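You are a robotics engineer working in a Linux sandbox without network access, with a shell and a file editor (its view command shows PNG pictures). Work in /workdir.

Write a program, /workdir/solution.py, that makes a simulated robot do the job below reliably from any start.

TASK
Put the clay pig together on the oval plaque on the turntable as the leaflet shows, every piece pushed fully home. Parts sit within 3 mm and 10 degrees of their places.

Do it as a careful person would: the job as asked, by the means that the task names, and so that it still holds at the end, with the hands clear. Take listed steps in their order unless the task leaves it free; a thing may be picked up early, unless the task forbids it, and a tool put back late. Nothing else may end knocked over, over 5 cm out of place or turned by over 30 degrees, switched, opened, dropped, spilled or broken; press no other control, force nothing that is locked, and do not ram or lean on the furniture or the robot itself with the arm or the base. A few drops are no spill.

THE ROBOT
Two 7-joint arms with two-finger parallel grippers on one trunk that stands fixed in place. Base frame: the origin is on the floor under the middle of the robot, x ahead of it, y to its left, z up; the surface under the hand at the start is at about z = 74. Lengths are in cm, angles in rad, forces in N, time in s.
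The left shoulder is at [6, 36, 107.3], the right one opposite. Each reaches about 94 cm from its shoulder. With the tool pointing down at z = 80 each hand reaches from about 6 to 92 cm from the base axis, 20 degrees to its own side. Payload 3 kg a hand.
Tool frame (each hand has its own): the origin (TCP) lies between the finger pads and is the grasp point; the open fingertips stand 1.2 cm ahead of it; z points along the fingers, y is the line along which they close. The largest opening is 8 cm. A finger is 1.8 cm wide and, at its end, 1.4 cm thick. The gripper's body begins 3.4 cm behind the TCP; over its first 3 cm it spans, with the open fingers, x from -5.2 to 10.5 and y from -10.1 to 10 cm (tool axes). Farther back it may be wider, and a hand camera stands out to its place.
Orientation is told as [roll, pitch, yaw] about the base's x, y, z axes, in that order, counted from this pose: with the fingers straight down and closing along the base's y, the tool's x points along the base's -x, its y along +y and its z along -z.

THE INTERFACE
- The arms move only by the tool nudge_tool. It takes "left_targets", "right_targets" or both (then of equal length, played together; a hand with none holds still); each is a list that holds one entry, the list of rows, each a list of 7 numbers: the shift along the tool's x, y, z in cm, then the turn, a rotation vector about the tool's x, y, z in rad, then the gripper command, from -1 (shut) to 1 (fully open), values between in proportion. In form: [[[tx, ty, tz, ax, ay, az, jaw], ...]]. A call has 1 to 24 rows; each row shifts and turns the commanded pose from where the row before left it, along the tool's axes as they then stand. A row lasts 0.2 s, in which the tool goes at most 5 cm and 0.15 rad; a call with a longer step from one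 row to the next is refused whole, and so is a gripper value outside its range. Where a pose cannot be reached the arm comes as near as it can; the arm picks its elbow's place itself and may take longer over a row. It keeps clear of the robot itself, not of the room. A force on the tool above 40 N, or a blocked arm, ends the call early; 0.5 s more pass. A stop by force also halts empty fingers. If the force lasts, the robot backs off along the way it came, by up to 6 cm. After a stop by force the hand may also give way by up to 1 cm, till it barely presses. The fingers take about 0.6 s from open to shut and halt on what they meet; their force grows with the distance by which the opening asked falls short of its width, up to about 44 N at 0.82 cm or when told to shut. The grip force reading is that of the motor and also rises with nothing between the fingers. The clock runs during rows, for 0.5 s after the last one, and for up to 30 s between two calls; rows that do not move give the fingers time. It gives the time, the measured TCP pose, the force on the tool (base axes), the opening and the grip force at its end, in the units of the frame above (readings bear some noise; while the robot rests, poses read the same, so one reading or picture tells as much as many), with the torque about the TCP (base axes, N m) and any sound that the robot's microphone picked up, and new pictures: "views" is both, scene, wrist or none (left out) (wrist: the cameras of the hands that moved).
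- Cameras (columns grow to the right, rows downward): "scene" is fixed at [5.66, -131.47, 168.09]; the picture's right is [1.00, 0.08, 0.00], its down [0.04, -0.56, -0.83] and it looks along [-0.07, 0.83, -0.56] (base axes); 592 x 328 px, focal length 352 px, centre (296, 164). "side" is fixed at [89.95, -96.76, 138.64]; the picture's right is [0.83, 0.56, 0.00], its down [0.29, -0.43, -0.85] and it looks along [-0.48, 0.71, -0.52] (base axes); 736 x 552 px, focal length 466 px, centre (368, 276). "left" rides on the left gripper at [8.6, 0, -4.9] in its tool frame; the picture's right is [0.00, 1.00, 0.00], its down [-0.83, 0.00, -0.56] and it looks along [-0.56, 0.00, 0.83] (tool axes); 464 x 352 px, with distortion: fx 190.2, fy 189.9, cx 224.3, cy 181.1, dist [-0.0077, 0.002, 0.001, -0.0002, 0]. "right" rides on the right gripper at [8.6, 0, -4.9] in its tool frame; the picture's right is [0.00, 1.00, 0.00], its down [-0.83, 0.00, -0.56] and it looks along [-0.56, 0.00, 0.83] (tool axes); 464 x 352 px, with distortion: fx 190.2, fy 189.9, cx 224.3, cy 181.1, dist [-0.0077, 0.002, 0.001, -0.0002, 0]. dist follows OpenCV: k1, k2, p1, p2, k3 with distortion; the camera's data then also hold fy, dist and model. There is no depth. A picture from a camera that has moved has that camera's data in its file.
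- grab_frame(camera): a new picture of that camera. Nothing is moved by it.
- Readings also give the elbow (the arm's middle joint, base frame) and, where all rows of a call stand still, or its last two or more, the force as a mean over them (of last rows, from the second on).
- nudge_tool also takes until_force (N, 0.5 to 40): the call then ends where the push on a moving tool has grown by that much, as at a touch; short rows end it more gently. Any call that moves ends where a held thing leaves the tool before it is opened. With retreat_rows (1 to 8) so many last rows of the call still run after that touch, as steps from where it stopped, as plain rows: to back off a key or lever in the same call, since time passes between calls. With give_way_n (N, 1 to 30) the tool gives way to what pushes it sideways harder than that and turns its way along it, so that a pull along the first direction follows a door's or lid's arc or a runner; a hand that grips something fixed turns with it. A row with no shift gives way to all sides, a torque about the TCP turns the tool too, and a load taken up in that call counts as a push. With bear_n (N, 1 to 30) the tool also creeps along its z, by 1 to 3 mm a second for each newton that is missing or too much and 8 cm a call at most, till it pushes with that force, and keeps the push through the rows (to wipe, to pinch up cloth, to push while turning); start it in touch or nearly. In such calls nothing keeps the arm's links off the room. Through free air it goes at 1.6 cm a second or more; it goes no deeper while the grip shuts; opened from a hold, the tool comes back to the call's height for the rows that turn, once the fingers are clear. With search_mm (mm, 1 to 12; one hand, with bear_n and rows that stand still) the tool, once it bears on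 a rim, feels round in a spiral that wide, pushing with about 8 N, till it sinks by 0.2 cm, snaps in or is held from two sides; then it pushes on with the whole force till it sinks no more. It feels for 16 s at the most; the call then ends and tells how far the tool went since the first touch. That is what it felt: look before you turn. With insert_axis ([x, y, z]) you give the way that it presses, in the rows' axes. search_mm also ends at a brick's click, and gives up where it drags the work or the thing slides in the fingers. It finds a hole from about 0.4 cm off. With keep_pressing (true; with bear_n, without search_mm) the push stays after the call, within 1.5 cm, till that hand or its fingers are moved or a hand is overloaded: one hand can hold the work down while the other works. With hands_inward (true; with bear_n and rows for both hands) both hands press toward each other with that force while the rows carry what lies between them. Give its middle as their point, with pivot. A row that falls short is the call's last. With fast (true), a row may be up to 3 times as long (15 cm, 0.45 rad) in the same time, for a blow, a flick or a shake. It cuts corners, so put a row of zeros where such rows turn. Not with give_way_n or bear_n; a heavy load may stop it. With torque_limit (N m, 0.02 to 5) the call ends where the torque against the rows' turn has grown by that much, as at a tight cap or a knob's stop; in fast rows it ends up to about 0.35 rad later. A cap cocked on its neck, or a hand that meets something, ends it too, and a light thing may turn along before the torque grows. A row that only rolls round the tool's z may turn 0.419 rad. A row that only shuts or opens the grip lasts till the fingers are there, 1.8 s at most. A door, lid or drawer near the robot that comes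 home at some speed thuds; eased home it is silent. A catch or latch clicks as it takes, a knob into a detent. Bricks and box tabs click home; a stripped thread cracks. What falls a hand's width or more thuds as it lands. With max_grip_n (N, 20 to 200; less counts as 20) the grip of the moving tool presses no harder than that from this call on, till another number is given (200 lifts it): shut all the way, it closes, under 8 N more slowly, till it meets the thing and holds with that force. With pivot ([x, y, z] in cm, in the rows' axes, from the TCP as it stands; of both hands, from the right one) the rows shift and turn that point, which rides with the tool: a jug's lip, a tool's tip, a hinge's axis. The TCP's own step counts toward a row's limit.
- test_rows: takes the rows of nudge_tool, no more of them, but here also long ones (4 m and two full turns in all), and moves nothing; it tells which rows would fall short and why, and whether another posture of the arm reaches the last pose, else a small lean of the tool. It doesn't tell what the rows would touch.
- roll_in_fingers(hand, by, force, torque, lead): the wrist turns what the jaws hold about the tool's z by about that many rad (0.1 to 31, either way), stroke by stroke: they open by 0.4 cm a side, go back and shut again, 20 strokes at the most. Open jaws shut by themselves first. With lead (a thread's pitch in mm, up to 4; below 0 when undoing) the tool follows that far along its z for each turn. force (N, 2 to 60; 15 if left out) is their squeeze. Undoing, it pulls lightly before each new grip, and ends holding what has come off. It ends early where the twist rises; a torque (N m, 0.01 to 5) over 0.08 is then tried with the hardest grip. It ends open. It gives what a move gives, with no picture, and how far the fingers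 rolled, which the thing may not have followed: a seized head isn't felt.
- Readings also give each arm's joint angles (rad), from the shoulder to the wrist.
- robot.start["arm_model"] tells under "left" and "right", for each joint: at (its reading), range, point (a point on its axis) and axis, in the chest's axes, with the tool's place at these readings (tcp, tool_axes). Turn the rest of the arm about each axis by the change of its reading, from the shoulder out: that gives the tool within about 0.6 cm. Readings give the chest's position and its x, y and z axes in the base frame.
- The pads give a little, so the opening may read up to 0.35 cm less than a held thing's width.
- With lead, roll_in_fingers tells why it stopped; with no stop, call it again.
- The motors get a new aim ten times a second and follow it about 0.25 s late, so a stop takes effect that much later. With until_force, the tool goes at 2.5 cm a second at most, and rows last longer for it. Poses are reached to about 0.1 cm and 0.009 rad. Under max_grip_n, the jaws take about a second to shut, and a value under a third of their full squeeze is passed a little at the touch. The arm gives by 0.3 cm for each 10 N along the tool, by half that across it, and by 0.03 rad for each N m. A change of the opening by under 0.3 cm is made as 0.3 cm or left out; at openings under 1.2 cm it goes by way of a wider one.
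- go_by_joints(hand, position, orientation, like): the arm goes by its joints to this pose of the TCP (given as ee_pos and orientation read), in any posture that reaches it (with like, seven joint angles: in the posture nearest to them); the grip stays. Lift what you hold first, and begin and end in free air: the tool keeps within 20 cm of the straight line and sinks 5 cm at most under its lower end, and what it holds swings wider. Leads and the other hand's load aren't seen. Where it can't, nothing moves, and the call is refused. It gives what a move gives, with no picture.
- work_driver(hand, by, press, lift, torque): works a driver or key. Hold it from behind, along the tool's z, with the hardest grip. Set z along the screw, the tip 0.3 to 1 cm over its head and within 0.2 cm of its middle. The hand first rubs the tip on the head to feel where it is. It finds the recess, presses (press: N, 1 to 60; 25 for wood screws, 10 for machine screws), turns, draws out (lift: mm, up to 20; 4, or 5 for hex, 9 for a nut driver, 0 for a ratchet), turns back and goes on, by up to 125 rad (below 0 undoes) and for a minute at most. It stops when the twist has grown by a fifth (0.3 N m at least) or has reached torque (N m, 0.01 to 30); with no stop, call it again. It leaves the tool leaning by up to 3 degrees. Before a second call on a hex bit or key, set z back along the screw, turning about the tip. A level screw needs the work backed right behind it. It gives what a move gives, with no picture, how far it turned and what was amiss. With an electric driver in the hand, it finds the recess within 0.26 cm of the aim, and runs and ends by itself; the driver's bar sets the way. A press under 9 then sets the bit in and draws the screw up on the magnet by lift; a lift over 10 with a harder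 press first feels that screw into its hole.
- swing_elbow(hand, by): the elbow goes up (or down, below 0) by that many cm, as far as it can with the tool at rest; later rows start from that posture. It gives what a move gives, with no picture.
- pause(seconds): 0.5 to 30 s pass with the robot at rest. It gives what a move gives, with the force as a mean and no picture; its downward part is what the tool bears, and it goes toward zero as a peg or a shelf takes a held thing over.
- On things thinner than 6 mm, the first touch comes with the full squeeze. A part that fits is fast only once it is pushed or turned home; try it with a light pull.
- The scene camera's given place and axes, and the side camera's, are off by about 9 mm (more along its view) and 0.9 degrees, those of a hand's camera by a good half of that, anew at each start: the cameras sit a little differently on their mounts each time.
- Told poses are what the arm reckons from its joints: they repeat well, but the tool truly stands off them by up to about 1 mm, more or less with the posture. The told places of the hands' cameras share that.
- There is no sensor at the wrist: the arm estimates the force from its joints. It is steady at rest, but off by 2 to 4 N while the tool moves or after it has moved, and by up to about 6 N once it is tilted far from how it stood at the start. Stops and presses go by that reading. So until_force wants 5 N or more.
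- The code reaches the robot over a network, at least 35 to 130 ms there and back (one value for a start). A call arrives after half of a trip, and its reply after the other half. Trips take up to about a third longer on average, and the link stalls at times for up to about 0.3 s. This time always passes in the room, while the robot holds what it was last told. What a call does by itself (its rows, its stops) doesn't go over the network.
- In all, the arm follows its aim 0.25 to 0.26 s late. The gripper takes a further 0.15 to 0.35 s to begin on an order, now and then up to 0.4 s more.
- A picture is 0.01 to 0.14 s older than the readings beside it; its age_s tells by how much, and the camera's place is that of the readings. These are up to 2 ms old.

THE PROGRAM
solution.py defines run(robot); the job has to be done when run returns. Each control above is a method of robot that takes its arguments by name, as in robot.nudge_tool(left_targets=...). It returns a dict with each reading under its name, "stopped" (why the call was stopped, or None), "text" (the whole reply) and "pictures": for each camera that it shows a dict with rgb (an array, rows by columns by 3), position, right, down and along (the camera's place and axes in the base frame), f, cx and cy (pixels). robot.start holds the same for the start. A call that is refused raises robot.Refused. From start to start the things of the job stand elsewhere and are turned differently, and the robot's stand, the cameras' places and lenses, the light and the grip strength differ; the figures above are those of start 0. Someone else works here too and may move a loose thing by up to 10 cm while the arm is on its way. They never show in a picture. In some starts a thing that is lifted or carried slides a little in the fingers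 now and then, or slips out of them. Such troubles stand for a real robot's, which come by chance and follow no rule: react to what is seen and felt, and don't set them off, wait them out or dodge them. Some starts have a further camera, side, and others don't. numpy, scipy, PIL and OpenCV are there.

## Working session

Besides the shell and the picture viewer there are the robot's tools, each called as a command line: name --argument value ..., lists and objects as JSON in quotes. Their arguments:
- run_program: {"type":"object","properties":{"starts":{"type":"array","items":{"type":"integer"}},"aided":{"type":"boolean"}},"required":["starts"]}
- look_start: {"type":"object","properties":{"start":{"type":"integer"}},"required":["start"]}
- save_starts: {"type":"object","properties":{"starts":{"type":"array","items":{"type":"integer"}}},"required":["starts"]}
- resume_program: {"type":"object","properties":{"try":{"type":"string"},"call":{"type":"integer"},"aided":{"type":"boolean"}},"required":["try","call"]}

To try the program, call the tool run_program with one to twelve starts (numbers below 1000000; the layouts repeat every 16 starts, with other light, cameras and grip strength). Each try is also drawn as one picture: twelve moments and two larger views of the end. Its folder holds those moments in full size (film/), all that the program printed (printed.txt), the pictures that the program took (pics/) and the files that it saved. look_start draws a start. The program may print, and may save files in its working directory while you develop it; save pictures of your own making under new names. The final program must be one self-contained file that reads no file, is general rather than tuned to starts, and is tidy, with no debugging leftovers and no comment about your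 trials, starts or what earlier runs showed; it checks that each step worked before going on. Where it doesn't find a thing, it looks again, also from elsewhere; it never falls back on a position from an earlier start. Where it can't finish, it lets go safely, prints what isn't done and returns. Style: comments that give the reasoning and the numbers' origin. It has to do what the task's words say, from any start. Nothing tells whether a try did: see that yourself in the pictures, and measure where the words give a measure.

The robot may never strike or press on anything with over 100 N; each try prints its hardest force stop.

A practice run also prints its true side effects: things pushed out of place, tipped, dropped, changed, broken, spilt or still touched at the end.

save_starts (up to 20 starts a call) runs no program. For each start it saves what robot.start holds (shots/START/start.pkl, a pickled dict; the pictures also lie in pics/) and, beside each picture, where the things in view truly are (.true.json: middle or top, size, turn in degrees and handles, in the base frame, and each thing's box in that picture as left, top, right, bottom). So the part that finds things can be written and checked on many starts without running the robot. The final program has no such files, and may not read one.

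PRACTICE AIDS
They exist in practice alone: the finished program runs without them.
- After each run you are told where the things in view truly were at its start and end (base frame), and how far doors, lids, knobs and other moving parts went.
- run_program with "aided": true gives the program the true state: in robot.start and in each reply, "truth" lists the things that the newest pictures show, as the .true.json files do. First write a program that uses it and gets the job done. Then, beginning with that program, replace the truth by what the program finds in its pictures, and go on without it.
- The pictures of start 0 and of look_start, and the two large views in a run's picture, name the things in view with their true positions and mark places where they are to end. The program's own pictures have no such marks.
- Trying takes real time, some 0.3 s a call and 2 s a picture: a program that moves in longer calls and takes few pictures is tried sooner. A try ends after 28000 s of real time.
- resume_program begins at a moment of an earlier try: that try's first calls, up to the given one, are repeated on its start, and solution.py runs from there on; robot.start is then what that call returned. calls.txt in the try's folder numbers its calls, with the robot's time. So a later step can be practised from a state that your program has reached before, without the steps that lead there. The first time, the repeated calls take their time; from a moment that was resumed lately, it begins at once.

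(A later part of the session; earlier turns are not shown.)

```bash
cd /workdir; cat src/g_rig.py src/h_plan.py
```

```text
# ----------------------------------------------------------------------------------------------
# Moving the arms
# ----------------------------------------------------------------------------------------------
MOST_ROWS, MOST_TURN = 24, 0.12     # of a call and of a row; the interface allows 0.15 rad
WIDEST = 8.0
PARKED = np.array([38.0, 33.0, 108.0])


class Setback(Exception):
    """A step did not go as planned; the job takes stock and tries again."""


def other(hand):
    return HANDS[hand == "left"]


class Rig:
    """The two arms: their readings, their commanded poses and ways that touch nothing."""

    def __init__(self, robot):
        self.robot, self.read = robot, robot.start
        self.arms = {hand: Arm(hand, robot.start) for hand in HANDS}
        self.aim = {hand: self.tool(hand) for hand in HANDS}        # rows count from here
        self.opening = {hand: WIDEST for hand in HANDS}             # as last asked for
        self.load = {hand: None for hand in HANDS}                  # a thing, posed in the tool's frame
        self.room = None

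    def tool(self, hand):
        return pose(Rotation.from_euler("xyz", self.read[hand + "_orientation"]).as_matrix() @ TOOL_DOWN,
                    self.read[hand + "_ee_pos"])

    def joints(self, hand):
        return np.array(self.read[hand + "_joint angles"])

    def gap(self, hand):
        return self.read[hand + "_finger_gap"]

    def force(self, hand):
        return np.array(self.read.get(hand + "_mean force", self.read[hand + "_force"]))

    def apart(self, hand, q, gap, other_q=None, other_gap=None):
        """For each of the postures q how far the arm stays from the other arm."""
        arm, second = self.arms[hand], self.arms[other(hand)]
        other_q = self.joints(other(hand)) if other_q is None else other_q
        other_gap = self.gap(other(hand)) if other_gap is None else other_gap
        mine, theirs = arm_balls(arm, q), arm_balls(second, other_q)
        to_tool, their_tool = inverse(arm.tool(q)), second.tool(other_q)
        return np.minimum.reduce([
            (np.linalg.norm(mine[:, :, None] - theirs, axis=-1) - BALL_RADII[:, None] - BALL_RADII).min((1, 2)),
            (outside_gripper(place(to_tool, theirs), gap) - BALL_RADII).min(1),
            (outside_gripper(place(inverse(their_tool), mine), other_gap) - BALL_RADII).min(1),
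            outside_gripper(place(to_tool @ their_tool, gripper_skin(other_gap)), gap).min(1),
            outside_gripper(place(inverse(to_tool @ their_tool), gripper_skin(gap)), other_gap).min(1)])

    def arm_clearance(self, hand, q):
        """How far the arm's links stay from the room, and its forearm from its own gripper."""
        arm = self.arms[hand]
        balls = arm_balls(arm, q)
        own = outside_gripper(place(inverse(arm.tool(q)), balls[:, :8]), WIDEST) - BALL_RADII[:8]
        return np.minimum(self.room.ball_clearance(balls, BALL_RADII), own.min(1) + 1)

    def clearance(self, hand, q):
        tools, load = self.arms[hand].tool(q), self.load[hand]
        out = np.minimum.reduce([self.room.clearance(tools, self.gap(hand)), self.arm_clearance(hand, q) + 1,
                                 self.apart(hand, q, self.gap(hand))])
        if load is not None:
            out = np.minimum(out, self.room.ball_clearance(place(tools @ load.T, skin(load)[::5]), 0))
        return out

    def postures(self, hand, T, near=None):
        """The postures for a tool pose in which the arm is clear of the room, best first."""
        arm = self.arms[hand]
        q = arm.postures(T)
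        near = self.joints(hand) if near is None else near
        if not len(q):
            return q
        room = self.arm_clearance(hand, q)
        order = np.argsort(arm.awkwardness(q) + 0.04 * np.sum((q - near) ** 2, 1) + 0.6 * np.exp(-np.abs(room)))
        return q[order[room[order] > 0]]

    def way(self, hand, goal):
        """Postures on a free way to the goal, straight in the joints between them; None without one.
        The ways that are tried lead by poses drawn back from, or lifted over, the two ends."""
        arm, start = self.arms[hand], self.joints(hand)
        least = np.minimum(1.8, self.clearance(hand, np.array([start, goal])) - 0.25)

        def free(a, b):
            travel = np.linalg.norm(np.diff(arm.tool(np.linspace(a, b, 9))[:, :3, 3], axis=0), axis=1).sum()
            q = np.linspace(a, b, int((travel + 14 * np.abs(b - a).max()) / 2.0) + 3)[1:-1]
            # Next to an end that is itself near to something, the way may be as near.
            need = np.minimum.reduce([low + 0.5 * np.abs(q - end).max(1) / 0.15 for low, end in zip(least, (start, goal))]
                                     + [np.full(len(q), 1.6)])
            return all(np.all(self.clearance(hand, q[i::4]) > need[i::4]) for i in range(min(4, len(q))))

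        if free(start, goal):
            return [goal]
        nodes = [start, goal]
        for end in (start, goal):
            T = arm.tool(end)
            for by in (8 * EZ - 4 * T[:3, 2], (108 - T[2, 3]) * EZ, 14 * EZ + 12 * arm.side * EY - 8 * EX):
                q = arm.postures(shifted(T, by))
                nodes += list(q[np.argsort(np.sum((q - end) ** 2, 1))[:1]])
        for roll in (start[6], goal[6]):
            nodes.append(np.r_[0, -0.35, 0, 2.25, 0, 1.2, roll])
        verdicts, dice = {(0, 1): False}, np.random.default_rng(0)
        for _ in range(4):
            cost = np.abs(np.array(nodes)[:, None] - nodes).max(-1) + 0.5
            while True:
                for (i, j), verdict in verdicts.items():
                    cost[i, j] = cost[j, i] = cost[i, j] if verdict else np.inf
                length, before = shortest_path(cost, indices=0, return_predecessors=True)
                if np.isinf(length[1]):
                    break
                chain = [1]
                while chain[0]:
                    chain.insert(0, before[chain[0]])
                for link in zip(chain, chain[1:]):
                    if link not in verdicts:
                        verdicts[link] = free(nodes[link[0]], nodes[link[1]])
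                    if not verdicts[link]:
                        break
                else:
                    return [nodes[i] for i in chain[1:]]
            # No luck so far: some postures at random near those that are known.
            more = np.array(nodes)[dice.integers(len(nodes), size=60)] + dice.normal(0, 0.25, (60, 7))
            more = more[np.all((more > arm.low + JOINT_MARGIN) & (more < arm.high - JOINT_MARGIN), 1)]
            nodes += list(more[self.clearance(hand, more) > 1.8][:6])
        return None

    def go(self, hand, T, q=None):
        """Takes the tool to the pose T by a free way, in the posture q or else the best one."""
        arm = self.arms[hand]
        if q is None:
            choice = self.postures(hand, T)
            choice = choice[self.apart(hand, choice, self.gap(hand)) > 0.5] if len(choice) else choice
            if not len(choice):
                raise Setback("a pose is out of reach")
            q = choice[0]
        way = self.way(hand, q)
        if way is None:
            raise Setback("there is no free way")
        for node in way:
            start = self.joints(hand)
            # In hops, so that the robot has no cause to choose a way of its own.
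            for hop in np.linspace(start, node, int(np.abs(node - start).max() / 1.6) + 2)[1:]:
                self.hop(hand, T if np.allclose(hop, q) else arm.tool(hop), hop)

    def park(self, hand):
        """Takes the hand up and back to its own side, out of the other one's way."""
        T = pose(TOOL_DOWN, PARKED * [1, self.arms[hand].side, 1])
        if np.linalg.norm(self.tool(hand)[:3, 3] - T[:3, 3]) > 1:
            self.go(hand, T)

    def hop(self, hand, T, q):
        angles = Rotation.from_matrix(T[:3, :3] @ TOOL_DOWN).as_euler("xyz")
        try:
            self.read = self.robot.go_by_joints(hand=hand, position=T[:3, 3].tolist(),
                                                orientation=angles.tolist(), like=q.tolist())
        except self.robot.Refused as refusal:
            raise Setback(f"the robot refused a move: {refusal}")
        self.aim[hand] = self.tool(hand) if self.read["stopped"] else T
        if self.read["stopped"]:
            raise Setback(self.read["stopped"])

    def play(self, hand, rows, end, **options):
        """One call of rows, after which the commanded pose is end unless the call was stopped."""
        rows = np.c_[rows, np.full(len(rows), self.opening[hand] / 4 - 1)]
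        self.read = self.robot.nudge_tool(**{hand + "_targets": [rows.tolist()]}, **options)
        self.aim[hand] = self.tool(hand) if self.read["stopped"] or "bear_n" in options else end
        return not self.read["stopped"]

    def glide(self, hand, *poses, pace=2.5, **options):
        """Straight moves through the poses, pace cm to a row. Tells whether they ran to their end."""
        run = [self.aim[hand]]
        for T in poses:
            count = max(np.linalg.norm(T[:3, 3] - run[-1][:3, 3]) / pace, turn_between(run[-1], T) / MOST_TURN)
            run += list(blend(run[-1], T, np.linspace(0, 1, int(count) + 2)[1:]))
        for i in range(0, len(run) - 1, MOST_ROWS):
            some = np.array(run[i:i + MOST_ROWS + 1])
            steps = inverse(some[:-1]) @ some[1:]
            if not self.play(hand, np.c_[steps[:, :3, 3], turn_vector(steps[:, :3, :3])], some[-1], **options):
                return False
        return True

    def stand(self, hand, rows=1, **options):
        return self.play(hand, np.zeros((rows, 6)), self.aim[hand], **options)

    def jaws(self, hand, opening, **options):
        self.opening[hand] = float(np.clip(opening, 0, WIDEST))
        self.stand(hand, **options)


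# ----------------------------------------------------------------------------------------------
# Choosing grips
# ----------------------------------------------------------------------------------------------
PAD_MIDDLE = 0.35           # along the tool's z: a pad runs from 0.5 cm behind the TCP to the tip
SLACKS = (1.6, 0.7)         # how much wider than a part the fingers open: with room, and without
LET_GO = 0.8                # and how much wider to let go of it


@dataclass
class Reach:
    """A tool pose, the pose from which a straight move leads there, and the posture at that one."""
    T: np.ndarray
    entry: np.ndarray
    q: np.ndarray
    opening: float
    run: np.ndarray         # the postures on the way in
    cost: float


def grip_table(kind):
    """Ways to grip a part. The fingers close across its axis. A style is the tool's lean against
    that axis and the spot on the pads that meets the waist; each style goes round the axis.
    Returns the tool's poses in the part's frame [style, azimuth], the width at each azimuth and
    a cost that grows as the contact nears the pad's edge."""
    size = KINDS[kind]
    if kind in ("ear", "trotter"):                      # an oval turns unless it is gripped square
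        azimuths = np.arange(4) * 90 * DEG
    else:
        azimuths = np.arange(36) * 10 * DEG
    leans = np.arange(-172.5, 181, 7.5) * DEG
    if kind in ("body", "head"):
        leans = leans[np.abs(leans) < 61 * DEG]
    spots = [(0, PAD_MIDDLE), (0, 0.62), (0, 0.8), (0.3, 0.62), (-0.3, 0.62), (0.52, 0.82), (-0.52, 0.82)]
    lean, u, w = np.array([(a, *spot) for a in leans for spot in spots]).T
    rot = about(2, azimuths + np.pi / 2) @ TOOL_DOWN @ about(1, lean)[:, None]
    tools = pose(rot, size.waist * EZ - (rot @ np.c_[u, 0 * u, w][:, None, :, None])[..., 0])
    widths = np.hypot(size.width * np.cos(azimuths), size.depth * np.sin(azimuths))
    edge = np.minimum(0.9 - np.abs(u), 1.2 - w)
    cost = 4 * (0.85 - edge) + 0.5 * np.abs(lean) + np.abs(u)
    return tools, widths, cost[:, None] + (widths > size.width + 0.1) * 2.0


def tightness(clearance):
    """The cost of passing that near to something."""
    return np.where(clearance > 0.05, 4 * np.exp(-np.maximum(clearance, 0) / 0.35), np.inf)


def clearances(room, tools, gaps, but=()):
    """Room.clearance for a table of poses with an opening to each column."""
    out = np.zeros(tools.shape[:2])
    for gap in np.unique(gaps.round(2)):
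        columns = gaps.round(2) == gap
        some = tools[:, columns].reshape(-1, 4, 4)
        rough = room.distance(place(some, gripper_skin(gap)[::23])).min(1)
        rough[rough > 0] = room.clearance(some[rough > 0], gap, but, floor=0)
        out[:, columns] = rough.reshape(len(tools), -1)
    return out


def posture_costs(arm, tools, wanted):
    """How awkward the best posture is for each of the wanted poses; infinite for the rest."""
    out = np.full(wanted.shape, np.inf)
    for index in zip(*np.nonzero(wanted)):
        q = arm.postures(tools[index], 40)
        if len(q):
            out[index] = arm.awkwardness(q).min()
    return out


def find_reach(rig, hand, T, ways, opening, but=(), avoid=None):
    """The best way in to the pose T, of the given shifts from it; None if none is free. The arm
    also keeps away from the other arm's postures in avoid, given as (postures, opening)."""
    arm, shares = rig.arms[hand], np.array([1, 0.7, 0.4, 0.2, 0])[:, None]
    lines = [pose(T[:3, :3], T[:3, 3] + shares * by) for by in ways]
    room = np.array([rig.room.clearance(line, opening, but) for line in lines])
    costs = tightness(room).mean(1) + tightness(room[:, 0] - 0.6)
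    for i in np.argsort(costs)[:np.isfinite(costs).sum()]:
        choice = rig.postures(hand, lines[i][0])
        for q in choice[::max(1, len(choice) // 8)][:5]:
            run = arm.follow(q, lines[i])
            if run is None or rig.arm_clearance(hand, run).min() <= 0:
                continue
            if avoid is None or all(rig.apart(hand, run[::2], opening, p, avoid[1]).min() > 0.8 for p in avoid[0]):
                return Reach(T, lines[i][0], q, opening, run, costs[i] + arm.awkwardness(run).max())
    return None


def ways_from_table(T):
    back = -T[:3, 2]
    return [5.5 * EZ, 5.5 * back, 5.5 * unit(EZ + back)]


@dataclass
class Plan:
    hand: str
    part: Thing
    pick: Reach
    seat: Reach
    goal: np.ndarray        # the part's pose at the end, of those that look alike
    cost: float


def plan_move(rig, part, goal, stroke, hands=HANDS):
    """The cheapest way to pick the part up and set it down at the goal with one grip, or None."""
    size, room = KINDS[part.kind], rig.room
    grips, widths, grip_cost = grip_table(part.kind)
    picks, seats = part.T @ grips, goal @ grips
    seat_cost = tightness(clearances(room, seats, widths + LET_GO, [part]))
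    by_slack = np.array([tightness(clearances(room, picks, widths + slack, [part])) + 0.8 * i
                         for i, slack in enumerate(SLACKS)])
    pick_cost = by_slack.min(0) + grip_cost
    # From one azimuth at the pick, the part's symmetry leads to these at the seat.
    count = len(widths)
    offsets = np.arange(0, count, count // (size.turns or count))
    partners = (np.arange(count)[:, None] + offsets) % count
    seat_wanted = np.isfinite(seat_cost) & np.isfinite(pick_cost)[:, partners].any(2)
    pick_wanted = np.isfinite(pick_cost) & np.isfinite(seat_cost)[:, partners].any(2)
    options = []
    for hand in hands:
        first = pick_cost + posture_costs(rig.arms[hand], picks, pick_wanted)
        second = seat_cost + posture_costs(rig.arms[hand], seats, seat_wanted)
        total = first[:, :, None] + second[:, partners]
        options += [(total[s, a, k], hand, s, a, partners[a, k]) for s, a, k in np.argwhere(np.isfinite(total))]
    best, picked, seated = None, {}, {}
    for rough, hand, s, a, b in sorted(options):
        if best is not None and (rough > best.cost or len(picked) + len(seated) > 40):
            break
        if (hand, s, a) not in picked:
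            opening = min(WIDEST, widths[a] + SLACKS[by_slack[:, s, a].argmin()])
            picked[hand, s, a] = find_reach(rig, hand, picks[s, a], ways_from_table(picks[s, a]), opening, [part])
        if picked[hand, s, a] and (hand, s, b) not in seated:
            seated[hand, s, b] = find_reach(rig, hand, seats[s, b], [(stroke + 2.5) * goal[:3, 2]],
                                            widths[b] + LET_GO, [part])
        pick, seat = picked[hand, s, a], seated.get((hand, s, b))
        if pick and seat:
            cost = max(rough, pick.cost + seat.cost + pick_cost[s, a] + seat_cost[s, b])
            if best is None or cost < best.cost:
                best = Plan(hand, part, pick, seat, seats[s, b] @ inverse(grips[s, a]), cost)
    return best
```

```bash
cd /workdir; cat src/i_scene.py src/j_eyes.py src/m_job.py
```

```text
# ----------------------------------------------------------------------------------------------
# Finding the furniture
# ----------------------------------------------------------------------------------------------
WOOD_RATIOS = np.array([0.23, 0.0, -0.37])      # log of R, G and B over G on the table top


def table_tones(view):
    """The colours of the wood that lies in front of the robot."""
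    pixels = view.project(grid(np.arange(45, 75.0), np.arange(-50, 50.0), [TABLE_Z]))
    rgb = view.sample(pixels[view.holds(pixels)])
    return rgb[(tones(rgb)[1] > 0.33) & (rgb[:, 0] < 245)]


def white_balance(view):
    """Gains that take the camera's colour cast away, by giving the table its known colour."""
    shades = np.log(table_tones(view) + 6)
    return np.exp(WOOD_RATIOS - np.median(shades - shades[:, 1:2], 0))


def best_pose(views, maps, poses, points, weights):
    """Of the poses, the one that lays the points with positive weights where the maps (-1 to 1, and
    0 where nothing can be told) are high and the others where they are low, and its score."""
    score = np.zeros(len(poses))
    for view, evidence in zip(views, maps):
        for i in range(0, len(poses), 2000):
            pixels = view.project(points, poses[i:i + 2000].astype(np.float32))
            score[i:i + 2000] += (view.sample(pixels, evidence) * view.holds(pixels)) @ weights
    return poses[score.argmax()], score.max() / np.abs(weights).sum()


def evidence_of(view, colour, hidden=()):
    likeness = looks_like(colour, *tones(view.rgb))
    return np.where(view.covered(hidden), 0, 2 * likeness - 1).astype(np.float32)


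def level_poses(xs, ys, z, yaws=(0,)):
    x, y, yaw = grid(xs, ys, yaws).T
    return pose(about(2, yaw), np.c_[x, y, np.full(len(x), z)])


def find_turntable(views):
    """A white disc with wood all round it."""
    rings = lathe([(0, 7), (0, PLATE_RADIUS - 1), (0, PLATE_RADIUS + 1), (0, PLATE_RADIUS + 2.5)], sides=20)
    return best_pose(views, [evidence_of(view, "white") for view in views],
                     level_poses(np.arange(35, 90, 0.7), np.arange(-35, 35, 0.7), PLATE_Z),
                     rings, np.repeat([1, 1, -1, -1], 20))


def find_leaflet(views, turntable):
    """A sheet that leans back behind the turntable, told by its lower edge and corners."""
    half, slope = LEAFLET_SIZE[0] / 2, about(1, np.pi / 2 - LEAFLET_SLOPE)
    points = [np.r_[grid([0], np.linspace(-half + 2, half - 2, 14), [d]),
                    grid([0], [d - half, half - d], np.arange(2, 14, 2))] for d in (0.8, -0.8)]
    x, y = turntable.T[:2, 3]
    poses = level_poses(x + np.arange(15, 32, 0.6), y + np.arange(-20, 25, 0.8), TABLE_Z + 0.4,
                        np.arange(-18, 19, 3) * DEG) @ pose(slope)
    return best_pose(views, [evidence_of(view, "paper", [turntable]) for view in views], poses,
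                     np.concatenate(points), np.repeat([1, -1], len(points[0])))


def find_block(views, turntable):
    """A square of wood that is lighter than the table."""
    maps = []
    for view in views:
        light, warmth, _ = tones(view.rgb)
        likeness = step((light - np.median(tones(table_tones(view))[0]) - 0.22) / 0.06) * step((warmth - 0.2) / 0.05)
        maps.append(np.where(view.covered([turntable]), 0, 2 * likeness - 1).astype(np.float32))
    ring = grid(*[np.linspace(-1, 1, 5)] * 2, [0])
    ring = ring[np.abs(ring).max(1) == 1]
    x, y = turntable.T[:2, 3]
    poses = level_poses(x + np.arange(-10, 10), y + np.r_[-40:-20, 21:41], BLOCK_Z, np.arange(-45, 45, 5) * DEG)
    return best_pose(views, maps, poses, np.r_[ring * (BLOCK_HALF - 0.9), ring * (BLOCK_HALF + 0.9)],
                     np.repeat([1, -1], len(ring)))


def find_plaque(views, turntable):
    """The plaque is nearly as white as the plate, so it is told by its wooden rod and pegs."""
    points = np.r_[grid([0], [ROD_AT], np.linspace(PLAQUE_TOP + 0.5, ROD_TOP - 0.5, 4)),
                   [(*at, PLAQUE_TOP + z) for at in PEGS["trotter"] + PEGS["apple"] for z in (0.4, 0.9)]]
    maps = [cv2.GaussianBlur(cv2.dilate(evidence_of(view, "wood"), np.ones((3, 3))), (0, 0), 1.5) for view in views]
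    x, y = turntable.T[:2, 3]
    steps = np.arange(-6, 6.1, 0.35)
    return best_pose(views, maps, level_poses(x + steps, y + steps, PLATE_Z, np.arange(0, 360, 4) * DEG),
                     points, np.ones(len(points)))
# ----------------------------------------------------------------------------------------------
# Choosing where to look from
# ----------------------------------------------------------------------------------------------
FINGER_ROW = 0.3            # the fingers reach up to this slope under the picture's middle
MOUNT_BELIEF = belief(0.35, 0.006)      # the cameras sit some 5 mm and half a degree off


class Eyes:
    """The two hand cameras. Their poses are reckoned from the tools' readings, so that an error in
    those is the same in what is seen and in where the hand then goes."""

    def __init__(self, rig):
        self.rig, self.mounts, self.balances, self.first = rig, {}, {}, []
        for hand in HANDS:
            picture = rig.read["pictures"].get(hand) or rig.robot.grab_frame(camera=hand)["pictures"][hand]
            axes = np.array([picture["right"], picture["down"], picture["along"]], float).T
            told = pose(Rotation.from_matrix(axes).as_matrix(), picture["position"])
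            self.mounts[hand] = inverse(rig.tool(hand)) @ told
            self.balances[hand] = white_balance(View(picture, hand, told))
            self.first.append(self.view(hand, picture))

    def view(self, hand, picture):
        tool = self.rig.tool(hand)
        view = View(picture, hand, tool @ self.mounts[hand], self.balances[hand])
        view.tool, view.screens = tool, fingers_at(tool, self.rig.gap(hand))
        return view

    def take(self, hand):
        return self.view(hand, self.rig.robot.grab_frame(camera=hand)["pictures"][hand])

    def calibrate(self, views, things, beliefs, others, reaches):
        fit(things, views, others, beliefs, reaches, MOUNT_BELIEF)
        self.mounts.update({view.hand: inverse(view.tool) @ view.T for view in views})

    def sharpness(self, cameras, points):
        """For cameras and points [camera, point]: what a picture tells of the point's place, as a
        3 x 3 matrix in (pixels / cm) squared; zero where the point is out of the picture."""
        lens = self.first[0]
        seen = place(inverse(cameras), points)
        slope = seen[..., :2] / np.maximum(seen[..., 2:], 0.1)
        inside = lens.holds(slope * lens.focal + lens.centre, 14) & (slope[..., 1] < FINGER_ROW)
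        rays = points - cameras[:, None, :3, 3]
        weight = inside * lens.focal[0] ** 2 / np.sum(rays ** 2, -1)
        # Parts on the table hide each other in a flat view, so only views over 40 degrees count fully.
        weight *= np.where(points[:, 2] < PLATE_Z, np.clip((-unit(rays)[..., 2] - 0.5) / 0.2, 0, 1), 1)
        return weight[..., None, None] * (np.eye(3) - unit(rays)[..., None] * unit(rays)[..., None, :])

    def unhidden(self, camera, points, but):
        room, rays = self.rig.room, points - camera[:3, 3]
        things = [thing for thing in room.furniture() + room.things() if thing not in but]
        return first_hits(things, camera[:3, 3], unit(rays))[0] > np.linalg.norm(rays, axis=1) - 0.2

    def study(self, hand, points, views, distance, enough, but=(), foci=None, most=8, spare=1.2, floor=0):
        """Adds pictures to views, taken from about that far, till the points have been seen well
        and from different sides: till the log of the determinant of their sharpness is enough."""
        rig, mount = self.rig, self.mounts[hand]
        foci = points.mean(0, keepdims=True) if foci is None else foci
        yaw, pitch, side = grid(np.arange(0, 360, 30), [-28, -10, 8, 24], [0, -25, 25][:3 if len(foci) < 3 else 1]).T
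        rot = about(2, yaw * DEG) @ about(1, pitch * DEG) @ TOOL_DOWN
        # The focus lies 24 degrees off the fingers' direction: in the middle of the free picture.
        sight = about(1, -24 * DEG) @ about(0, side * DEG) @ EZ * distance + mount[:3, 3]
        tools = pose(rot, foci[:, None] - (rot @ sight[..., None])[..., 0]).reshape(-1, 4, 4)
        tools = tools[place(tools, gripper_skin(WIDEST)[::7])[..., 2].min(1) > floor]
        offers, postures = self.sharpness(tools @ mount, points), {}
        known = np.eye(3) + sum(self.sharpness(view.T[None], points)[0] * self.unhidden(view.T, points, but)[:, None, None]
                                for view in views)

        def worth(information):
            return np.minimum(np.linalg.slogdet(information)[1], enough).mean(-1)

        for _ in range(most):
            here = rig.tool(hand)
            trouble = 1 + np.linalg.norm(tools[:, :3, 3] - here[:3, 3], axis=1) / 150 + turn_between(tools, here) / 6
            gains = worth(known + offers) - worth(known)
            while True:             # only the most promising poses are checked for reach and free sight
                i = np.argmax(gains / trouble)
                if gains[i] < (0.06 if len(foci) > 1 else 0.3):
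                    return
                if i in postures:
                    break
                free = rig.room.clearance(tools[i:i + 1], rig.gap(hand))[0] > spare
                q = rig.postures(hand, tools[i]) if free else []
                postures[i] = q[0] if len(q) and rig.arms[hand].awkwardness(q[0]) < 4 else None
                offers[i] *= postures[i] is not None and self.unhidden(tools[i] @ mount, points, but)[:, None, None]
                gains[i] = worth(known + offers[i]) - worth(known)
            try:
                rig.go(hand, tools[i])
                views.append(self.take(hand))
                known = known + offers[i]
            except Setback:
                pass
            offers[i] = 0
# ----------------------------------------------------------------------------------------------
# The job
# ----------------------------------------------------------------------------------------------
ON_A_TOP = belief((2, 2, 0.03), (0.002, 0.002, 0.1))
LEAFLET_BELIEF = belief((2, 2, 0.2), (0.01, 0.02, 0.1))


class Job:
    def __init__(self, robot):
        self.rig = Rig(robot)
        self.eyes = Eyes(self.rig)

    def find_furniture(self):
        views = self.eyes.first
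        turntable = thing_at("turntable", find_turntable(views)[0])
        block, leaflet, plaque = (thing_at(kind, find(views, turntable)[0]) for kind, find in
                                  (("block", find_block), ("leaflet", find_leaflet), ("plaque", find_plaque)))
        self.eyes.calibrate(views, [turntable, block, leaflet], [belief((2, 2, 0.03), 0.002), ON_A_TOP, LEAFLET_BELIEF],
                            [], (6, 3, 1.5))
        self.room = self.rig.room = Room(turntable, block, leaflet, plaque)

    def floor_cells(self):
        """Points just over the table wherever a part can lie and be got at."""
        cells = grid(np.arange(TABLE_FRONT + 2, 24, 2.5), np.arange(-47.5, 48, 2.5), [BOARD_Z + 0.7])
        cells[:, :2] += self.room.centre
        cells[:, 2] = self.room.floor(cells) + 0.7
        return cells[(np.linalg.norm(cells[:, :2] - self.room.centre, axis=1) > PLATE_RADIUS - 1.5)
                     & (self.room.distance(cells) > 0)]

    def survey(self, views):
        cells = self.floor_cells()
        for hand in HANDS:
            side = self.rig.arms[hand].side
            foci = grid([-11, 0, 13], side * np.array([3, 18, 34]), [BOARD_Z]) + np.r_[self.room.centre, 0]
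            self.rig.park(other(hand))
            self.eyes.study(hand, cells[side * (cells[:, 1] - self.room.centre[1]) > -1], views, 23, 12.3, foci=foci,
                            spare=1.9, floor=PLATE_Z + 2)

    def settle_furniture(self, views):
        room = self.room
        fixed = [belief((2, 2, 0.03), 0.002), ON_A_TOP]
        self.eyes.calibrate(views, [room.turntable, room.block], fixed, [room.leaflet], (10, 6, 3))
        room.plaque.T = find_plaque(views, room.turntable)[0]
        self.eyes.calibrate(views, [room.turntable, room.block, room.plaque], fixed + [ON_A_TOP], [room.leaflet],
                            (4, 2, 1.5))
        fit([room.leaflet], views, [room.turntable, room.plaque], [LEAFLET_BELIEF], (6, 3, 2))
```

```bash
cd /workdir; cat src/k_find.py; for f in dev/env.py dev/y_base.py dev/fake.py dev/t_find.py dev/e10.py build_x fakerun lastlog tool_truth.py; do echo "#### $f"; cat $f; done
```

```text
# ----------------------------------------------------------------------------------------------
# Telling the loose parts. The pictures carve out the space that is filled with something of a
# part's colour; shapes are tried on each lump, fitted to the edges and judged by their pixels; and
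# the kit's list decides between them.
# ----------------------------------------------------------------------------------------------
VOXEL = 0.3
# The tilts from upright in which each kind comes to rest on a top by itself. Others cost a little.
USUAL_TILTS = {"body": (0,), "head": (0,), "collar": (0,), "apple": (0,), "trotter": (0, 180), "arm": (0, 90),
               "ear": (0, 90), "tail": (0, 90), "snout": (0, 90, 180), "hat": (0, 106)}


def part_likeness(rgb):
    """How much pixels look like clay and like the red parts. Dust on the wood is half as grey."""
    _, warmth, redness = tones(rgb)
    red = step((redness - 0.14) / 0.05)
    return step((0.31 - warmth) / 0.07) * (1 - red), red


def carve(room, views, low, high, known=()):
    """For each voxel of the box between the corners how surely it is clay and how surely red."""
    axes = [np.arange(a, b, VOXEL) for a, b in zip(low, high)]
    points = grid(*axes).astype(np.float32)
    alive = np.flatnonzero(room.on_table(points) & (room.distance(points) > -0.3))
    sums = np.zeros((len(points), 4), np.float32)           # clay, red, weight, and pictures
    for view in views:
        eye, rays = view.T[:3, 3], view.coarse_rays()
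        lands = eye + rays * (TABLE_Z - eye[2]) / np.minimum(rays[:, 2:], -1e-3)
        blind = view.covered([room.turntable, room.leaflet, room.plaque] + room.built + list(known))
        sight = np.where(blind | (view.spread(room.on_table(lands)) < 0.9), 0,
                         view.spread(np.minimum(first_hits([room.block], eye, rays)[0], 200)))
        pixels = view.project(points[alive])
        clay, red, free = view.sample(pixels, np.dstack([*part_likeness(view.rgb), sight]).astype(np.float32)).T
        far = np.linalg.norm(points[alive] - eye, axis=1)
        seen = view.holds(pixels) & (free > far)
        sums[alive] += np.c_[clay, red, np.ones(len(far)), far / 25] * (seen * 25 / far)[:, None]
        alive = alive[sums[alive, 2] - sums[alive, :2].sum(1) < 0.9 + 0.3 * sums[alive, 2]]
    share = np.zeros((len(points), 2), np.float32)
    share[alive] = sums[alive, :2] / np.maximum(sums[alive, 2:3], 0.8) * (sums[alive, 3:] > 1.5)
    return share.reshape(*map(len, axes), 2)


class Patch:
    """The pixels of a picture round a spot, with their votes for each colour against bare wood."""

    def __init__(self, room, view, centre, radius, known=()):
        self.view, self.eye, scale = view, view.T[:3, 3], view.scale(centre)
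        rim = view.project(centre + ball(0, radius))
        stride = max(1.0, scale / 11)
        columns, rows = (np.arange(a, b, stride) for a, b in zip(np.maximum(rim.min(0), 1),
                                                                 np.minimum(rim.max(0), view.size - 2)))
        self.weight = 0
        if min(len(rows), len(columns)) < 5 or place(inverse(view.T), centre)[2] < 3:
            return
        pixels = grid(rows, columns)[:, ::-1]
        rays, rgb = view.rays(pixels), view.sample(pixels)
        distance, behind = first_hits(view.screens + room.furniture() + [room.plaque] + room.built + list(known),
                                      self.eye, rays)
        lands = self.eye + rays * (TABLE_Z - self.eye[2]) / np.minimum(rays[:, 2:], -1e-3)
        clear = (distance > np.linalg.norm(centre - self.eye) - 1) & np.isin(behind, ("", "wood")) & room.on_table(lands)
        off = np.linalg.norm(np.cross(centre - self.eye, rays), axis=1)
        clear &= off < radius
        light, warmth, _ = tones(rgb)
        clay, red = part_likeness(rgb)
        table = clear & (behind == "") & (warmth > 0.45)
        bright = step((light - np.median(light[table] if table.any() else light) - 0.16) / 0.07)
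        size = int(scale / stride) | 1
        spot = cv2.morphologyEx(light.reshape(len(rows), -1).astype(np.float32), cv2.MORPH_BLACKHAT,
                                cv2.getStructuringElement(cv2.MORPH_ELLIPSE, (size, size))).ravel()
        dark = step((spot - 0.35) / 0.12)
        # Dowels and holes are small, but they tell which way a part points: they count double.
        votes = {"clay": 2 * clay - 1 - 0.5 * dark * clay, "red": 2 * red - 1, "white": clay - 0.3,
                 "wood": 2 * (bright * (1 - clay - red) - 0.25) * (behind == "") - clay - red,
                 "dark": 3 * np.maximum(dark, 0.5 * (1 - clay - red)) - 1}
        area = (stride * np.linalg.norm(centre - self.eye) / view.focal[0]) ** 2 * (rays @ view.T[:3, 2]) ** 3
        self.rays, self.area = rays[clear], area[clear]
        self.votes = {colour: vote[clear] * self.area for colour, vote in votes.items()}
        self.share = self.area.sum() / (np.pi * radius ** 2)
        self.weight = min(scale, 14) ** 2 * (self.area[off[clear] < 1.0].sum() > 0.6)

    def judge(self, thing):
        """The votes that the thing gets, its area in sight and its whole area, in square cm."""
        colours = first_hits([thing], self.eye, self.rays)[1]
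        return np.array([sum(vote[colours == colour].sum() for colour, vote in self.votes.items()),
                         self.area[colours != ""].sum()])


def patches_at(room, views, centre, radius, known=(), most=5):
    near = sorted((view for view in views if view.holds(view.project(centre), -10)), key=lambda v: -v.scale(centre))
    patches = [patch for patch in (Patch(room, view, centre, radius, known) for view in near[:most + 2]) if patch.weight]
    return sorted(patches, key=lambda patch: -patch.weight * patch.share)[:most]


def verdict(thing, patches):
    """The votes for the thing as a mean over the patches, and as a share of all that it could get."""
    weights = np.array([patch.weight for patch in patches])
    votes, areas = np.array([patch.judge(thing) for patch in patches]).T
    whole = np.minimum(np.array([patch.share for patch in patches]) + 0.25, 1)
    return weights @ votes / (weights @ whole), weights @ votes / max(weights @ areas, 1e-6)


@functools.cache
def attitudes(kind):
    """Ways in which the kind may lie, as poses with its middle over the origin and its lowest point
    at z = 0; which of them are usual; and points inside it and in a shell round it."""
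    size, solids = KINDS[kind], [solid for solid in SHAPES[kind] if solid.colour != "dark"]
    tilts = sorted({0, 30, 60, 90, 120, 150, 180} | set(USUAL_TILTS[kind]))
    rolls = (0, 45, 90, 135) if size.width != size.depth else (0,)
    yaw, tilt, roll = np.array([(yaw, tilt, roll) for tilt in tilts for roll in rolls for yaw in range(0, 360, 15)
                                if 0 < tilt < 180 or (roll == 0 and yaw < (180 if len(rolls) > 1 else 1))]).T
    rot = about(2, yaw * DEG) @ about(0, tilt * DEG) @ about(2, roll * DEG)
    at = -rot @ solids[0].middle
    at[:, 2] = -(rot[:, 2] @ np.concatenate([solid.points for solid in solids]).T).min(1)
    points = np.random.default_rng(0).uniform(-1, 1, (2500, 3)) * (solids[0].radius + 0.6) + solids[0].middle
    depth = solids[0].outside(points)
    probes = np.r_[points[depth < -0.1][:40], points[(depth > 0.15) & (depth < 0.6)][:40]]
    return pose(rot, at), np.isin(tilt, USUAL_TILTS[kind]) & (roll == 0), probes


def guesses(room, kind, filled, low, seed, most=3):
    """The best few ways, with axes well apart, to lay the kind into the filled voxels at the seed."""
    poses, usual, probes = attitudes(kind)
    floors = np.unique([room.floor(seed, inset) for inset in (-1.2, 0, 1.2)])
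    shifts = grid(*[np.arange(-2, 3) * VOXEL] * 2, floors) + [*seed[:2], 0]
    strides = np.array(filled.strides) // filled.itemsize
    offsets, bases = ((np.rint(p / VOXEL) @ strides).astype(np.int32) for p in (place(poses, probes), shifts - low))
    match = np.stack([filled.take(offsets + base, mode="clip") @ np.repeat([0.025, -0.01], 40) for base in bases], 1)
    score, out = match.max(1) + 0.1 * usual, []
    while len(out) < most and score.max() > max([0.3] + [best - 0.2 for best, _, _ in out]):
        i = score.argmax()
        out.append((score[i], thing_at(kind, shifted(poses[i], shifts[match[i].argmax()])), usual[i]))
        score[(angle_between(poses[:, :3, 2], poses[i, :3, 2]) < 50 * DEG) & (usual <= usual[i])] = 0
    return out


def resting_belief(usual):
    return belief((0.5, 0.5, 0.004), (0.003, 0.003, 0.3)) if usual else belief((0.5, 0.5, 0.1), 0.2)


def turn_to_marks(thing, views, any_way):
    """Turns a rounded part about its axis, or any way, till its dark marks lie on dark spots."""
    marks = np.array([solid.middle for solid in thing.solids if solid.colour == "dark"])
    centre = thing.solids[0].middle
    turns = about(2, np.arange(0, 360, 6) * DEG)
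    if any_way:
        turns = np.r_[turns, Rotation.random(12000, random_state=0).as_matrix()]
    poses = thing.T @ pose(turns, centre - turns @ centre)
    points, score = place(poses, marks), np.zeros(len(poses))
    for view in views:
        size = int(view.scale(middle(thing)) * 1.3) | 1
        spots = cv2.morphologyEx(tones(view.rgb)[0], cv2.MORPH_BLACKHAT, np.ones((size, size), np.uint8))
        spots = cv2.GaussianBlur(np.minimum(spots, 0.8), (0, 0), size / 7)
        facing = np.sum(unit(points - middle(thing)) * unit(view.T[:3, 3] - points), -1)
        score += ((view.sample(view.project(points), spots) - 0.15) * np.clip(2 * facing - 0.5, 0, 1)).sum(1)
    thing.T = poses[score.argmax()]


def silhouette(thing, view):
    return cv2.convexHull(view.project(thing.solids[0].points, thing.T).astype(np.float32))


def explained(spots, thing, views):
    """Which of the spots lie before, in or behind the thing in most of the pictures."""
    count = np.zeros(len(spots))
    for view in views:
        mask, ring = np.zeros(view.size[::-1], np.uint8), silhouette(thing, view).round().astype(np.int32)
        cv2.polylines(cv2.fillConvexPoly(mask, ring, 1), [ring], True, 1, int(0.7 * view.scale(middle(thing))) + 1)
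        count += view.sample(view.project(spots), mask)
    return count > 0.55 * len(views)


@dataclass
class Candidate:
    thing: Thing
    score: float
    views: list

    def overlap(self, second):
        """The share of its pixels that the second one claims as well."""
        rings = [(silhouette(self.thing, view), silhouette(second.thing, view)) for view in self.views]
        return np.mean([cv2.intersectConvexConvex(a, b)[0] / max(cv2.contourArea(a), 1) for a, b in rings])


def try_shapes(room, rough, patches):
    """Fits the rough guesses at one spot, and returns the best candidate of each kind."""
    views, best = [patch.view for patch in patches], {}
    for _, thing, usual in sorted(rough, key=lambda guess: -guess[0] * guess[1].solids[0].radius):
        if np.pi * thing.solids[0].radius ** 2 < 0.5 * max([0] + [found.score for found in best.values()]):
            continue
        fit([thing], views, [room.turntable, room.block], [resting_belief(usual)], (4, 2))
        if thing.kind in ("body", "head", "snout") or (thing.kind in ("trotter", "apple") and not usual):
            turn_to_marks(thing, views, not usual and thing.kind != "snout")
            fit([thing], views, [room.turntable, room.block], [resting_belief(usual)], (2.5, 1.5))
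        score, quality = verdict(thing, patches)
        score *= 1 if usual else 0.9
        thing.info = (round(score, 2), round(quality, 2), bool(usual));recognise.all.append(thing)
        if quality > 0.3 and (thing.kind not in best or score > best[thing.kind].score):
            best[thing.kind] = Candidate(thing, score, views)
    return list(best.values())


def recognise(room, views, wanted, low, high, known=()):
    """Finds parts of the wanted kinds (a list, with repeats) in the box between the corners."""
    share, found = carve(room, views, low, high, known), []
    recognise.all = []
    for channel, colour in enumerate(("clay", "red")):
        kinds = [kind for kind in dict.fromkeys(wanted) if SHAPES[kind][0].colour == colour]
        filled = step((share[..., channel] - 0.62) / 0.15)
        smooth = ndimage.gaussian_filter(filled, 0.45 / VOXEL)
        spots = low + VOXEL * np.argwhere(smooth > 0.25)
        heights = (smooth + 0.3 * ndimage.distance_transform_edt(smooth > 0.5, VOXEL))[smooth > 0.25]
        heights *= spots[:, 2] < room.floor(spots, -1) + 3.1        # no part has its middle higher
        while kinds and np.any(heights > 0.25):
            seed = spots[heights.argmax()]
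            heights[np.linalg.norm(spots - seed, axis=1) < 1.0] = 0
            rough = [guess for kind in kinds for guess in guesses(room, kind, filled, low, seed)]
            large = any(KINDS[thing.kind].width > 4 for _, thing, _ in rough)
            patches = patches_at(room, views, seed, 4.6 if large else 3.6, known) if rough else []
            tried = try_shapes(room, rough, patches) if patches else []
            if tried:
                best = max(tried, key=lambda candidate: candidate.score)
                heights[explained(spots, best.thing, best.views)] = 0
                found += tried
    if not found:
        return []
    rows = [[candidate.thing.kind == kind for candidate in found] for kind in KINDS]
    rows += [[candidate is a or candidate is b for candidate in found] for a, b in itertools.combinations(found, 2)
             if SHAPES[a.thing.kind][0].colour == SHAPES[b.thing.kind][0].colour
             and np.linalg.norm(middle(a.thing) - middle(b.thing)) < 10 and max(a.overlap(b), b.overlap(a)) > 0.4]
    limits = [wanted.count(kind) for kind in KINDS] + [1] * (len(rows) - len(KINDS))
    chosen = optimize.milp([-candidate.score for candidate in found], integrality=1, bounds=optimize.Bounds(0, 1),
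                           constraints=optimize.LinearConstraint(np.array(rows, float), ub=limits)).x
    return [candidate.thing for candidate, taken in zip(found, chosen) if taken > 0.5]
#### dev/env.py
import glob,sys
for f in sorted(glob.glob('/workdir/src/[a-w]_*.py')): exec(compile(open(f).read(),f,'exec'))
exec(open('/workdir/dev/y_base.py').read());exec(open('/workdir/dev/fake.py').read())
def sheet(ims,cols,name='/workdir/v/a.png'):
    ims=[np.clip(i,0,255).astype(np.uint8) for i in ims];ims=[i if i.ndim==3 else np.dstack([i]*3) for i in ims]
    while len(ims)%cols: ims.append(ims[0]*0)
    cv2.imwrite(name,np.vstack([np.hstack(ims[i:i+cols]) for i in range(0,len(ims),cols)])[:,:,::-1])
def overlay(view,things,half=None,X=None,n=260,extra=(),img=None):
    src=np.clip(view.rgb if img is None else img,0,255).astype(np.uint8)
    if X is None: A=np.eye(3)[:2];im=src.copy()
    else:
        c=view.project(np.array([X],float))[0];r=half*view.focal[0]/place(inverse(view.T),np.array(X,float))[2];k=n/2/r
        A=np.array([[k,0,n/2-k*c[0]],[0,k,n/2-k*c[1]]]);im=cv2.warpAffine(src,A,(n,n),flags=cv2.INTER_CUBIC)
    for t in things:
        p,nn,col=outline(view,t,[o for o in list(things)+list(extra) if o is not t])
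        for u in (view.project(p,t.T)@A[:,:2].T+A[:,2]) if len(p) else []: cv2.circle(im,tuple((u*8).round().astype(int)),6,(0,255,0),-1,cv2.LINE_AA,3)
    return im
CAM=pose(np.array([[0,1,0],[-np.cos(.597),0,-np.sin(.597)],[-np.sin(.597),0,np.cos(.597)]]).T,[8.6,0,-4.9])
def load_views(run,s,tags=None):
    rig=Rig(Fake(s%16));S=rig.read;V=[]
    if s>=16:
        P={h:{**json.load(open(f'/workdir/runs/{run}/pics/000_{h}.json')),'rgb':cv2.imread(f'/workdir/runs/{run}/pics/000_{h}.png')[:,:,::-1]} for h in HANDS}
        rig.read={**S,'pictures':P}
    E=Eyes(rig);V=list(E.first) if s<16 else []
    for e in pickle.load(open(f'/workdir/runs/{run}/log.pkl','rb')):
        if tags and e['tag'] not in tags: continue
        h=e['hand'];rig.read=e['read'];V.append(E.view(h,e['pic']));V[-1].tag=e['tag'];V[-1].truth=e.get('truth')
    return V
def true_calibrate(V,s):
    R=true_room(s);th=[R.turntable,R.block,R.plaque]
    fit(th,V,[R.leaflet],[belief(.02,.001)]*3,(10,6,3,2,1.5),MOUNT_BELIEF);return R
yaw=lambda T:round(np.degrees(np.arctan2(T[1,0],T[0,0])),1)
#### dev/y_base.py


import sys,pickle,time,json
class Tee:
    def __init__(s): s.f=open('log.txt','w',buffering=1)
    def write(s,t): s.f.write(t)
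    def flush(s): pass
np.set_printoptions(precision=2,suppress=True,linewidth=170)
def dirn(az,el): return np.array([np.cos(el*DEG)*np.cos(az*DEG),np.cos(el*DEG)*np.sin(az*DEG),np.sin(el*DEG)])
NAMES={'clay apple':'apple','clay arm':'arm','clay collar':'collar','clay ear':'ear','clay pig body':'body','clay pig head':'head','clay snout':'snout','clay trotter':'trotter','curly clay tail':'tail','pointed clay hat':'hat','oval clay plaque':'plaque'}
def true_thing(t):
    k=NAMES[t['name']];R=about(2,t['yaw']*DEG)@about(0,t['tilt']*DEG)
    zc=t['size'][2]/2-(1.2 if k in('arm','ear','snout','tail','hat') else 0)
    return thing_at(k,pose(R,np.array(t['centre'])-R[:,2]*zc))
LEAF=[(19.2,12,0),(21.2,1,-4),(23.3,.2,-7.6),(22.4,-6.3,-3.6),(24,2,-1.2),(19.2,3.1,-1.4),(22,7.7,-.9),(23.9,-.3,10.3),(23.2,-2.8,6.5),(23.4,-3.5,0),(22.3,3,-8),(20.7,7.2,-1.5),(23.2,9.3,-3),(23.9,3.2,-13),(23.7,-7.9,.4),(19.6,11.7,-3.2)]
def true_room(s):
    sys.path.insert(0,'/workdir');from tool_truth import truth
    L=truth(s%16);P=[t for t in L if 'plaque' in t['name']][0]
    c=np.array(P['centre'][:2]);lx,ly,la=LEAF[s%16]
    room=Room(thing_at('turntable',pose(at=np.r_[c,PLATE_Z])),thing_at('block',pose(at=np.r_[c+[-1,-28],BLOCK_Z])),thing_at('leaflet',pose(about(2,la*DEG)@about(1,30*DEG),np.r_[c+[lx,ly],74.5])),true_thing(P))
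    room.loose=[true_thing(t) for t in L if t['name'] in NAMES and t is not P]
    if s%16==7: room.loose.append(true_thing(dict(name='curly clay tail',yaw=-34,tilt=90,size=[1.3,1.3,3.4],centre=[49.2,-24.1,75.6])))
    return room
class Wrap:
    "logs calls"
    def __init__(s,r):
        s.r=r;s.Refused=r.Refused;s.n=0;s.tape=None if hasattr(r,'offline') else open('tape.pkl','wb')
        s.keep('start',{},r.start)
        s.start=dict(r.start)
        if 'arm_model' not in s.start:
            S=pickle.load(open('/workdir/shots/0/start.pkl','rb'));s.start['arm_model']=S['arm_model'];s.start['chest position']=S['chest position']
    def keep(s,name,k,r):
        if s.tape: pickle.dump((name,k,{**r,'pictures':{c:{**p,'rgb':None} for c,p in r.get('pictures',{}).items()}}),s.tape);s.tape.flush()
    def __getattr__(s,name):
        def f(**k):
            s.n+=1;t=time.time();r=getattr(s.r,name)(**k);s.keep(name,k,r)
            h=k.get('hand') or k.get('camera') or ('left' if 'left_targets' in k else 'right')
            if name in('nudge_tool','go_by_joints','pause'):
                rows=np.array(k[h+'_targets'][0]) if name=='nudge_tool' else None
                d='' if rows is None else f"{len(rows)}r {rows[:,:3].sum(0)} j{rows[-1,6]*4+4:.1f} "+str({a:(np.round(b,2).tolist() if a=='insert_axis' else b) for a,b in k.items() if 'targets' not in a} or '')
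                extra=[l for l in r['text'].split('\n') if l and not l.startswith(('t:','left','right','chest','stops so','truth'))]
                print(f"#{s.n} {r['t']:6.1f} {h[0]} {name[:5]} {d} -> {r[h+'_ee_pos']} F{r.get(h+'_mean force',r[h+'_force'])} M{r[h+'_moment']} g{r[h+'_finger_gap']}/{r[h+'_gripper_force']}",' | '.join(extra)[:330])
            return r
        return f
#### dev/fake.py
"kinematic stand-in for the robot (no pictures, no contact)"
class Fake:
    offline=True
    class Refused(Exception): pass
    def __init__(s,start):
        s.start=pickle.load(open(f'/workdir/shots/{start}/start.pkl','rb'));s.arm={h:Arm(h,s.start) for h in HANDS}
        s.q={h:np.array(s.start[h+'_joint angles']) for h in HANDS};s.g={h:8. for h in HANDS};s.t=0;s.width=lambda h:0
    def reply(s,stopped=None):
        r=dict(stopped=stopped,text='',t=s.t,pictures=s.start['pictures'])
        for h in HANDS:
            T=s.arm[h].tool(s.q[h]);r[h+'_ee_pos']=T[:3,3].round(2).tolist();r[h+'_orientation']=Rotation.from_matrix(T[:3,:3]@TOOL_DOWN).as_euler('xyz').tolist()
            r[h+'_joint angles']=s.q[h].tolist();r[h+'_finger_gap']=s.g[h];r[h+'_gripper_force']=0;r[h+'_force']=[0,0,0];r[h+'_moment']=[0,0,0]
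        return r
    def go_by_joints(s,hand,position,orientation,like):
        s.t+=1+np.abs(s.q[hand]-like).max()*2.5;s.q[hand]=np.array(like);return s.reply()
    def nudge_tool(s,**k):
        for h in HANDS:
            if h+'_targets' in k:
                T=s.arm[h].tool(s.q[h]);P=[]
                for r in k[h+'_targets'][0]: T=T@pose(turn(r[3:6]),r[:3]);P.append(T);s.t+=.2
                Q=s.arm[h].follow(s.q[h],P)
                if Q is None: return s.reply('fell short')
                s.q[h]=Q[-1];s.g[h]=max(r[6]*4+4,s.width(h))
        s.t+=.5;return s.reply()
    def grab_frame(s,camera): return s.reply()
    def pause(s,seconds): return s.reply()
class End(BaseException): pass
class Replay:
    "plays a run's tape back"
    offline=True
    class Refused(Exception): pass
    def __init__(s,run,upto=10**9):
        s.dir=f'/workdir/runs/{run}';s.calls=[];s.n=0;s.upto=upto;s.off=[]
        with open(s.dir+'/tape.pkl','rb') as f:
            try:
                while True: s.calls.append(pickle.load(f))
            except EOFError: pass
        s.start=s.reply(0)
    def reply(s,n):
        r=dict(s.calls[n][2]);r['pictures']={c:{**p,'rgb':cv2.imread(f'{s.dir}/pics/{n:03d}_{c}.png')[:,:,::-1]} for c,p in r['pictures'].items()};return r
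    def __getattr__(s,name):
        def f(**k):
            s.n+=1
            if s.n>=len(s.calls) or s.n>s.upto or s.calls[s.n][0]!=name: raise End(s.n,name,k)
            return s.reply(s.n)
        return f
#### dev/t_find.py
exec(open('/workdir/dev/env.py').read())
def report(found,R,verbose=False):
    o=[];bad=0;E=[]
    for t in R.loose:
        c=[f for f in found if f.kind==t.kind and np.linalg.norm(middle(f)-middle(t))<1.2]
        f=c[0] if c else thing_at(t.kind,shifted(t.T,9.9*EZ));a=np.degrees(angle_between(f.T[:3,2],t.T[:3,2]));d=np.linalg.norm(middle(f)-middle(t))*10
        if t.kind=='collar': a=min(a,180-a)
        r=np.degrees(angle_between(f.T[:3,0],t.T[:3,0])) if KINDS[t.kind].turns else 0
        if t.kind not in('head','body'): r=min(r,180-r)
        flag=d>2.5 or a>15 or r>15;bad+=flag
        o.append(f"{t.kind[:3]} {d:.1f}/{a:.0f}/{r:.0f}" if flag else '');E.append(d)
        if flag or verbose: print('      ',t.kind,middle(t)-np.r_[R.centre,0],t.T[:3,2],[(c.kind[:3],*map(float,c.info),int(np.degrees(angle_between(c.T[:3,2],t.T[:3,2])))) for c in sorted(recognise.all,key=lambda c:-c.info[0]) if np.linalg.norm(middle(c)-middle(t))<1.3][:5])
    return ' '.join(filter(None,o))+f' median {np.median(E):.1f}'
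if __name__=='__main__':
  for run in sys.argv[1:]:
    s=int(run.split('start')[1]);V=load_views(run,s);R=true_calibrate(V,s);t0=time.time()
    room=Room(R.turntable,R.block,R.leaflet,R.plaque)
    F=recognise(room,V,[k for k,_ in STEPS],np.r_[room.centre+[-21,-52],73.8],np.r_[room.centre+[27,52],82])
    print(run,round(time.time()-t0,1),len(recognise.all),report(F,R))
#### dev/e10.py
def run(robot):
    sys.stdout=Tee();job=Job(Wrap(robot));t0=time.time();c0=time.process_time()
    job.find_furniture();views=list(job.eyes.first);job.survey(views)
    job.settle_furniture(views)
    print([t.T[:3,3] for t in job.room.furniture()],len(views),'real',time.time()-t0,'cpu',time.process_time()-c0)
#### build_x
#!/bin/bash
cd /workdir; cat src/[a-w]_*.py dev/y_base.py dev/$1.py > solution.py
#### fakerun
#!/bin/bash
mkdir -p /tmp/fk; cd /tmp/fk; python3 -c "
exec(open('/workdir/solution.py').read());exec(open('/workdir/dev/fake.py').read())
try: run(Fake($1))
finally: sys.stdout=sys.__stdout__
"; cut -c1-150 log.txt | tail -${2:-30}
#### lastlog
#!/bin/bash
d=$(ls -d /workdir/runs/* | sort | tail -1); cat $d/log.txt
#### tool_truth.py
import json,glob,sys
def truth(s):
    out={}
    for f in sorted(glob.glob(f'/workdir/shots/{s}/pics/*.true.json')):
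        for t in json.load(open(f))['things']:
            out[(t['name'],tuple(t['centre']))]=t
    return [out[k] for k in sorted(out)]
if __name__=='__main__':
  for s in sys.argv[1:]:
    print('---',s)
    for t in truth(s):
        print(f"{t['name'][:22]:22s}",t['centre'],t.get('size'),t.get('yaw'),t.get('tilt'),t.get('foot_top_z'), t.get('now',''))
```

```bash
cd /workdir; export OPENBLAS_NUM_THREADS=1; ./build_x e10; time ./fakerun 3 5
```

```text
#27   56.6 r go_by  -> [58.89, -37.96, 89.81] F[0, 0, 0] M[0, 0, 0] g8.0/0 
#29   59.5 r go_by  -> [70.98, -26.84, 90.98] F[0, 0, 0] M[0, 0, 0] g8.0/0 
#31   63.5 r go_by  -> [49.87, -42.84, 90.98] F[0, 0, 0] M[0, 0, 0] g8.0/0 
#33   65.3 r go_by  -> [49.87, -26.84, 90.98] F[0, 0, 0] M[0, 0, 0] g8.0/0 
[array([ 59.71, -10.35,  80.9 ]), array([ 58.63, -38.58,  76.68]), array([ 81.96, -16.48,  74.73])] 17 real 3.8794679641723633 cpu 3.86323465
real	0m5.050s
user	0m4.828s
sys	0m0.191s
```

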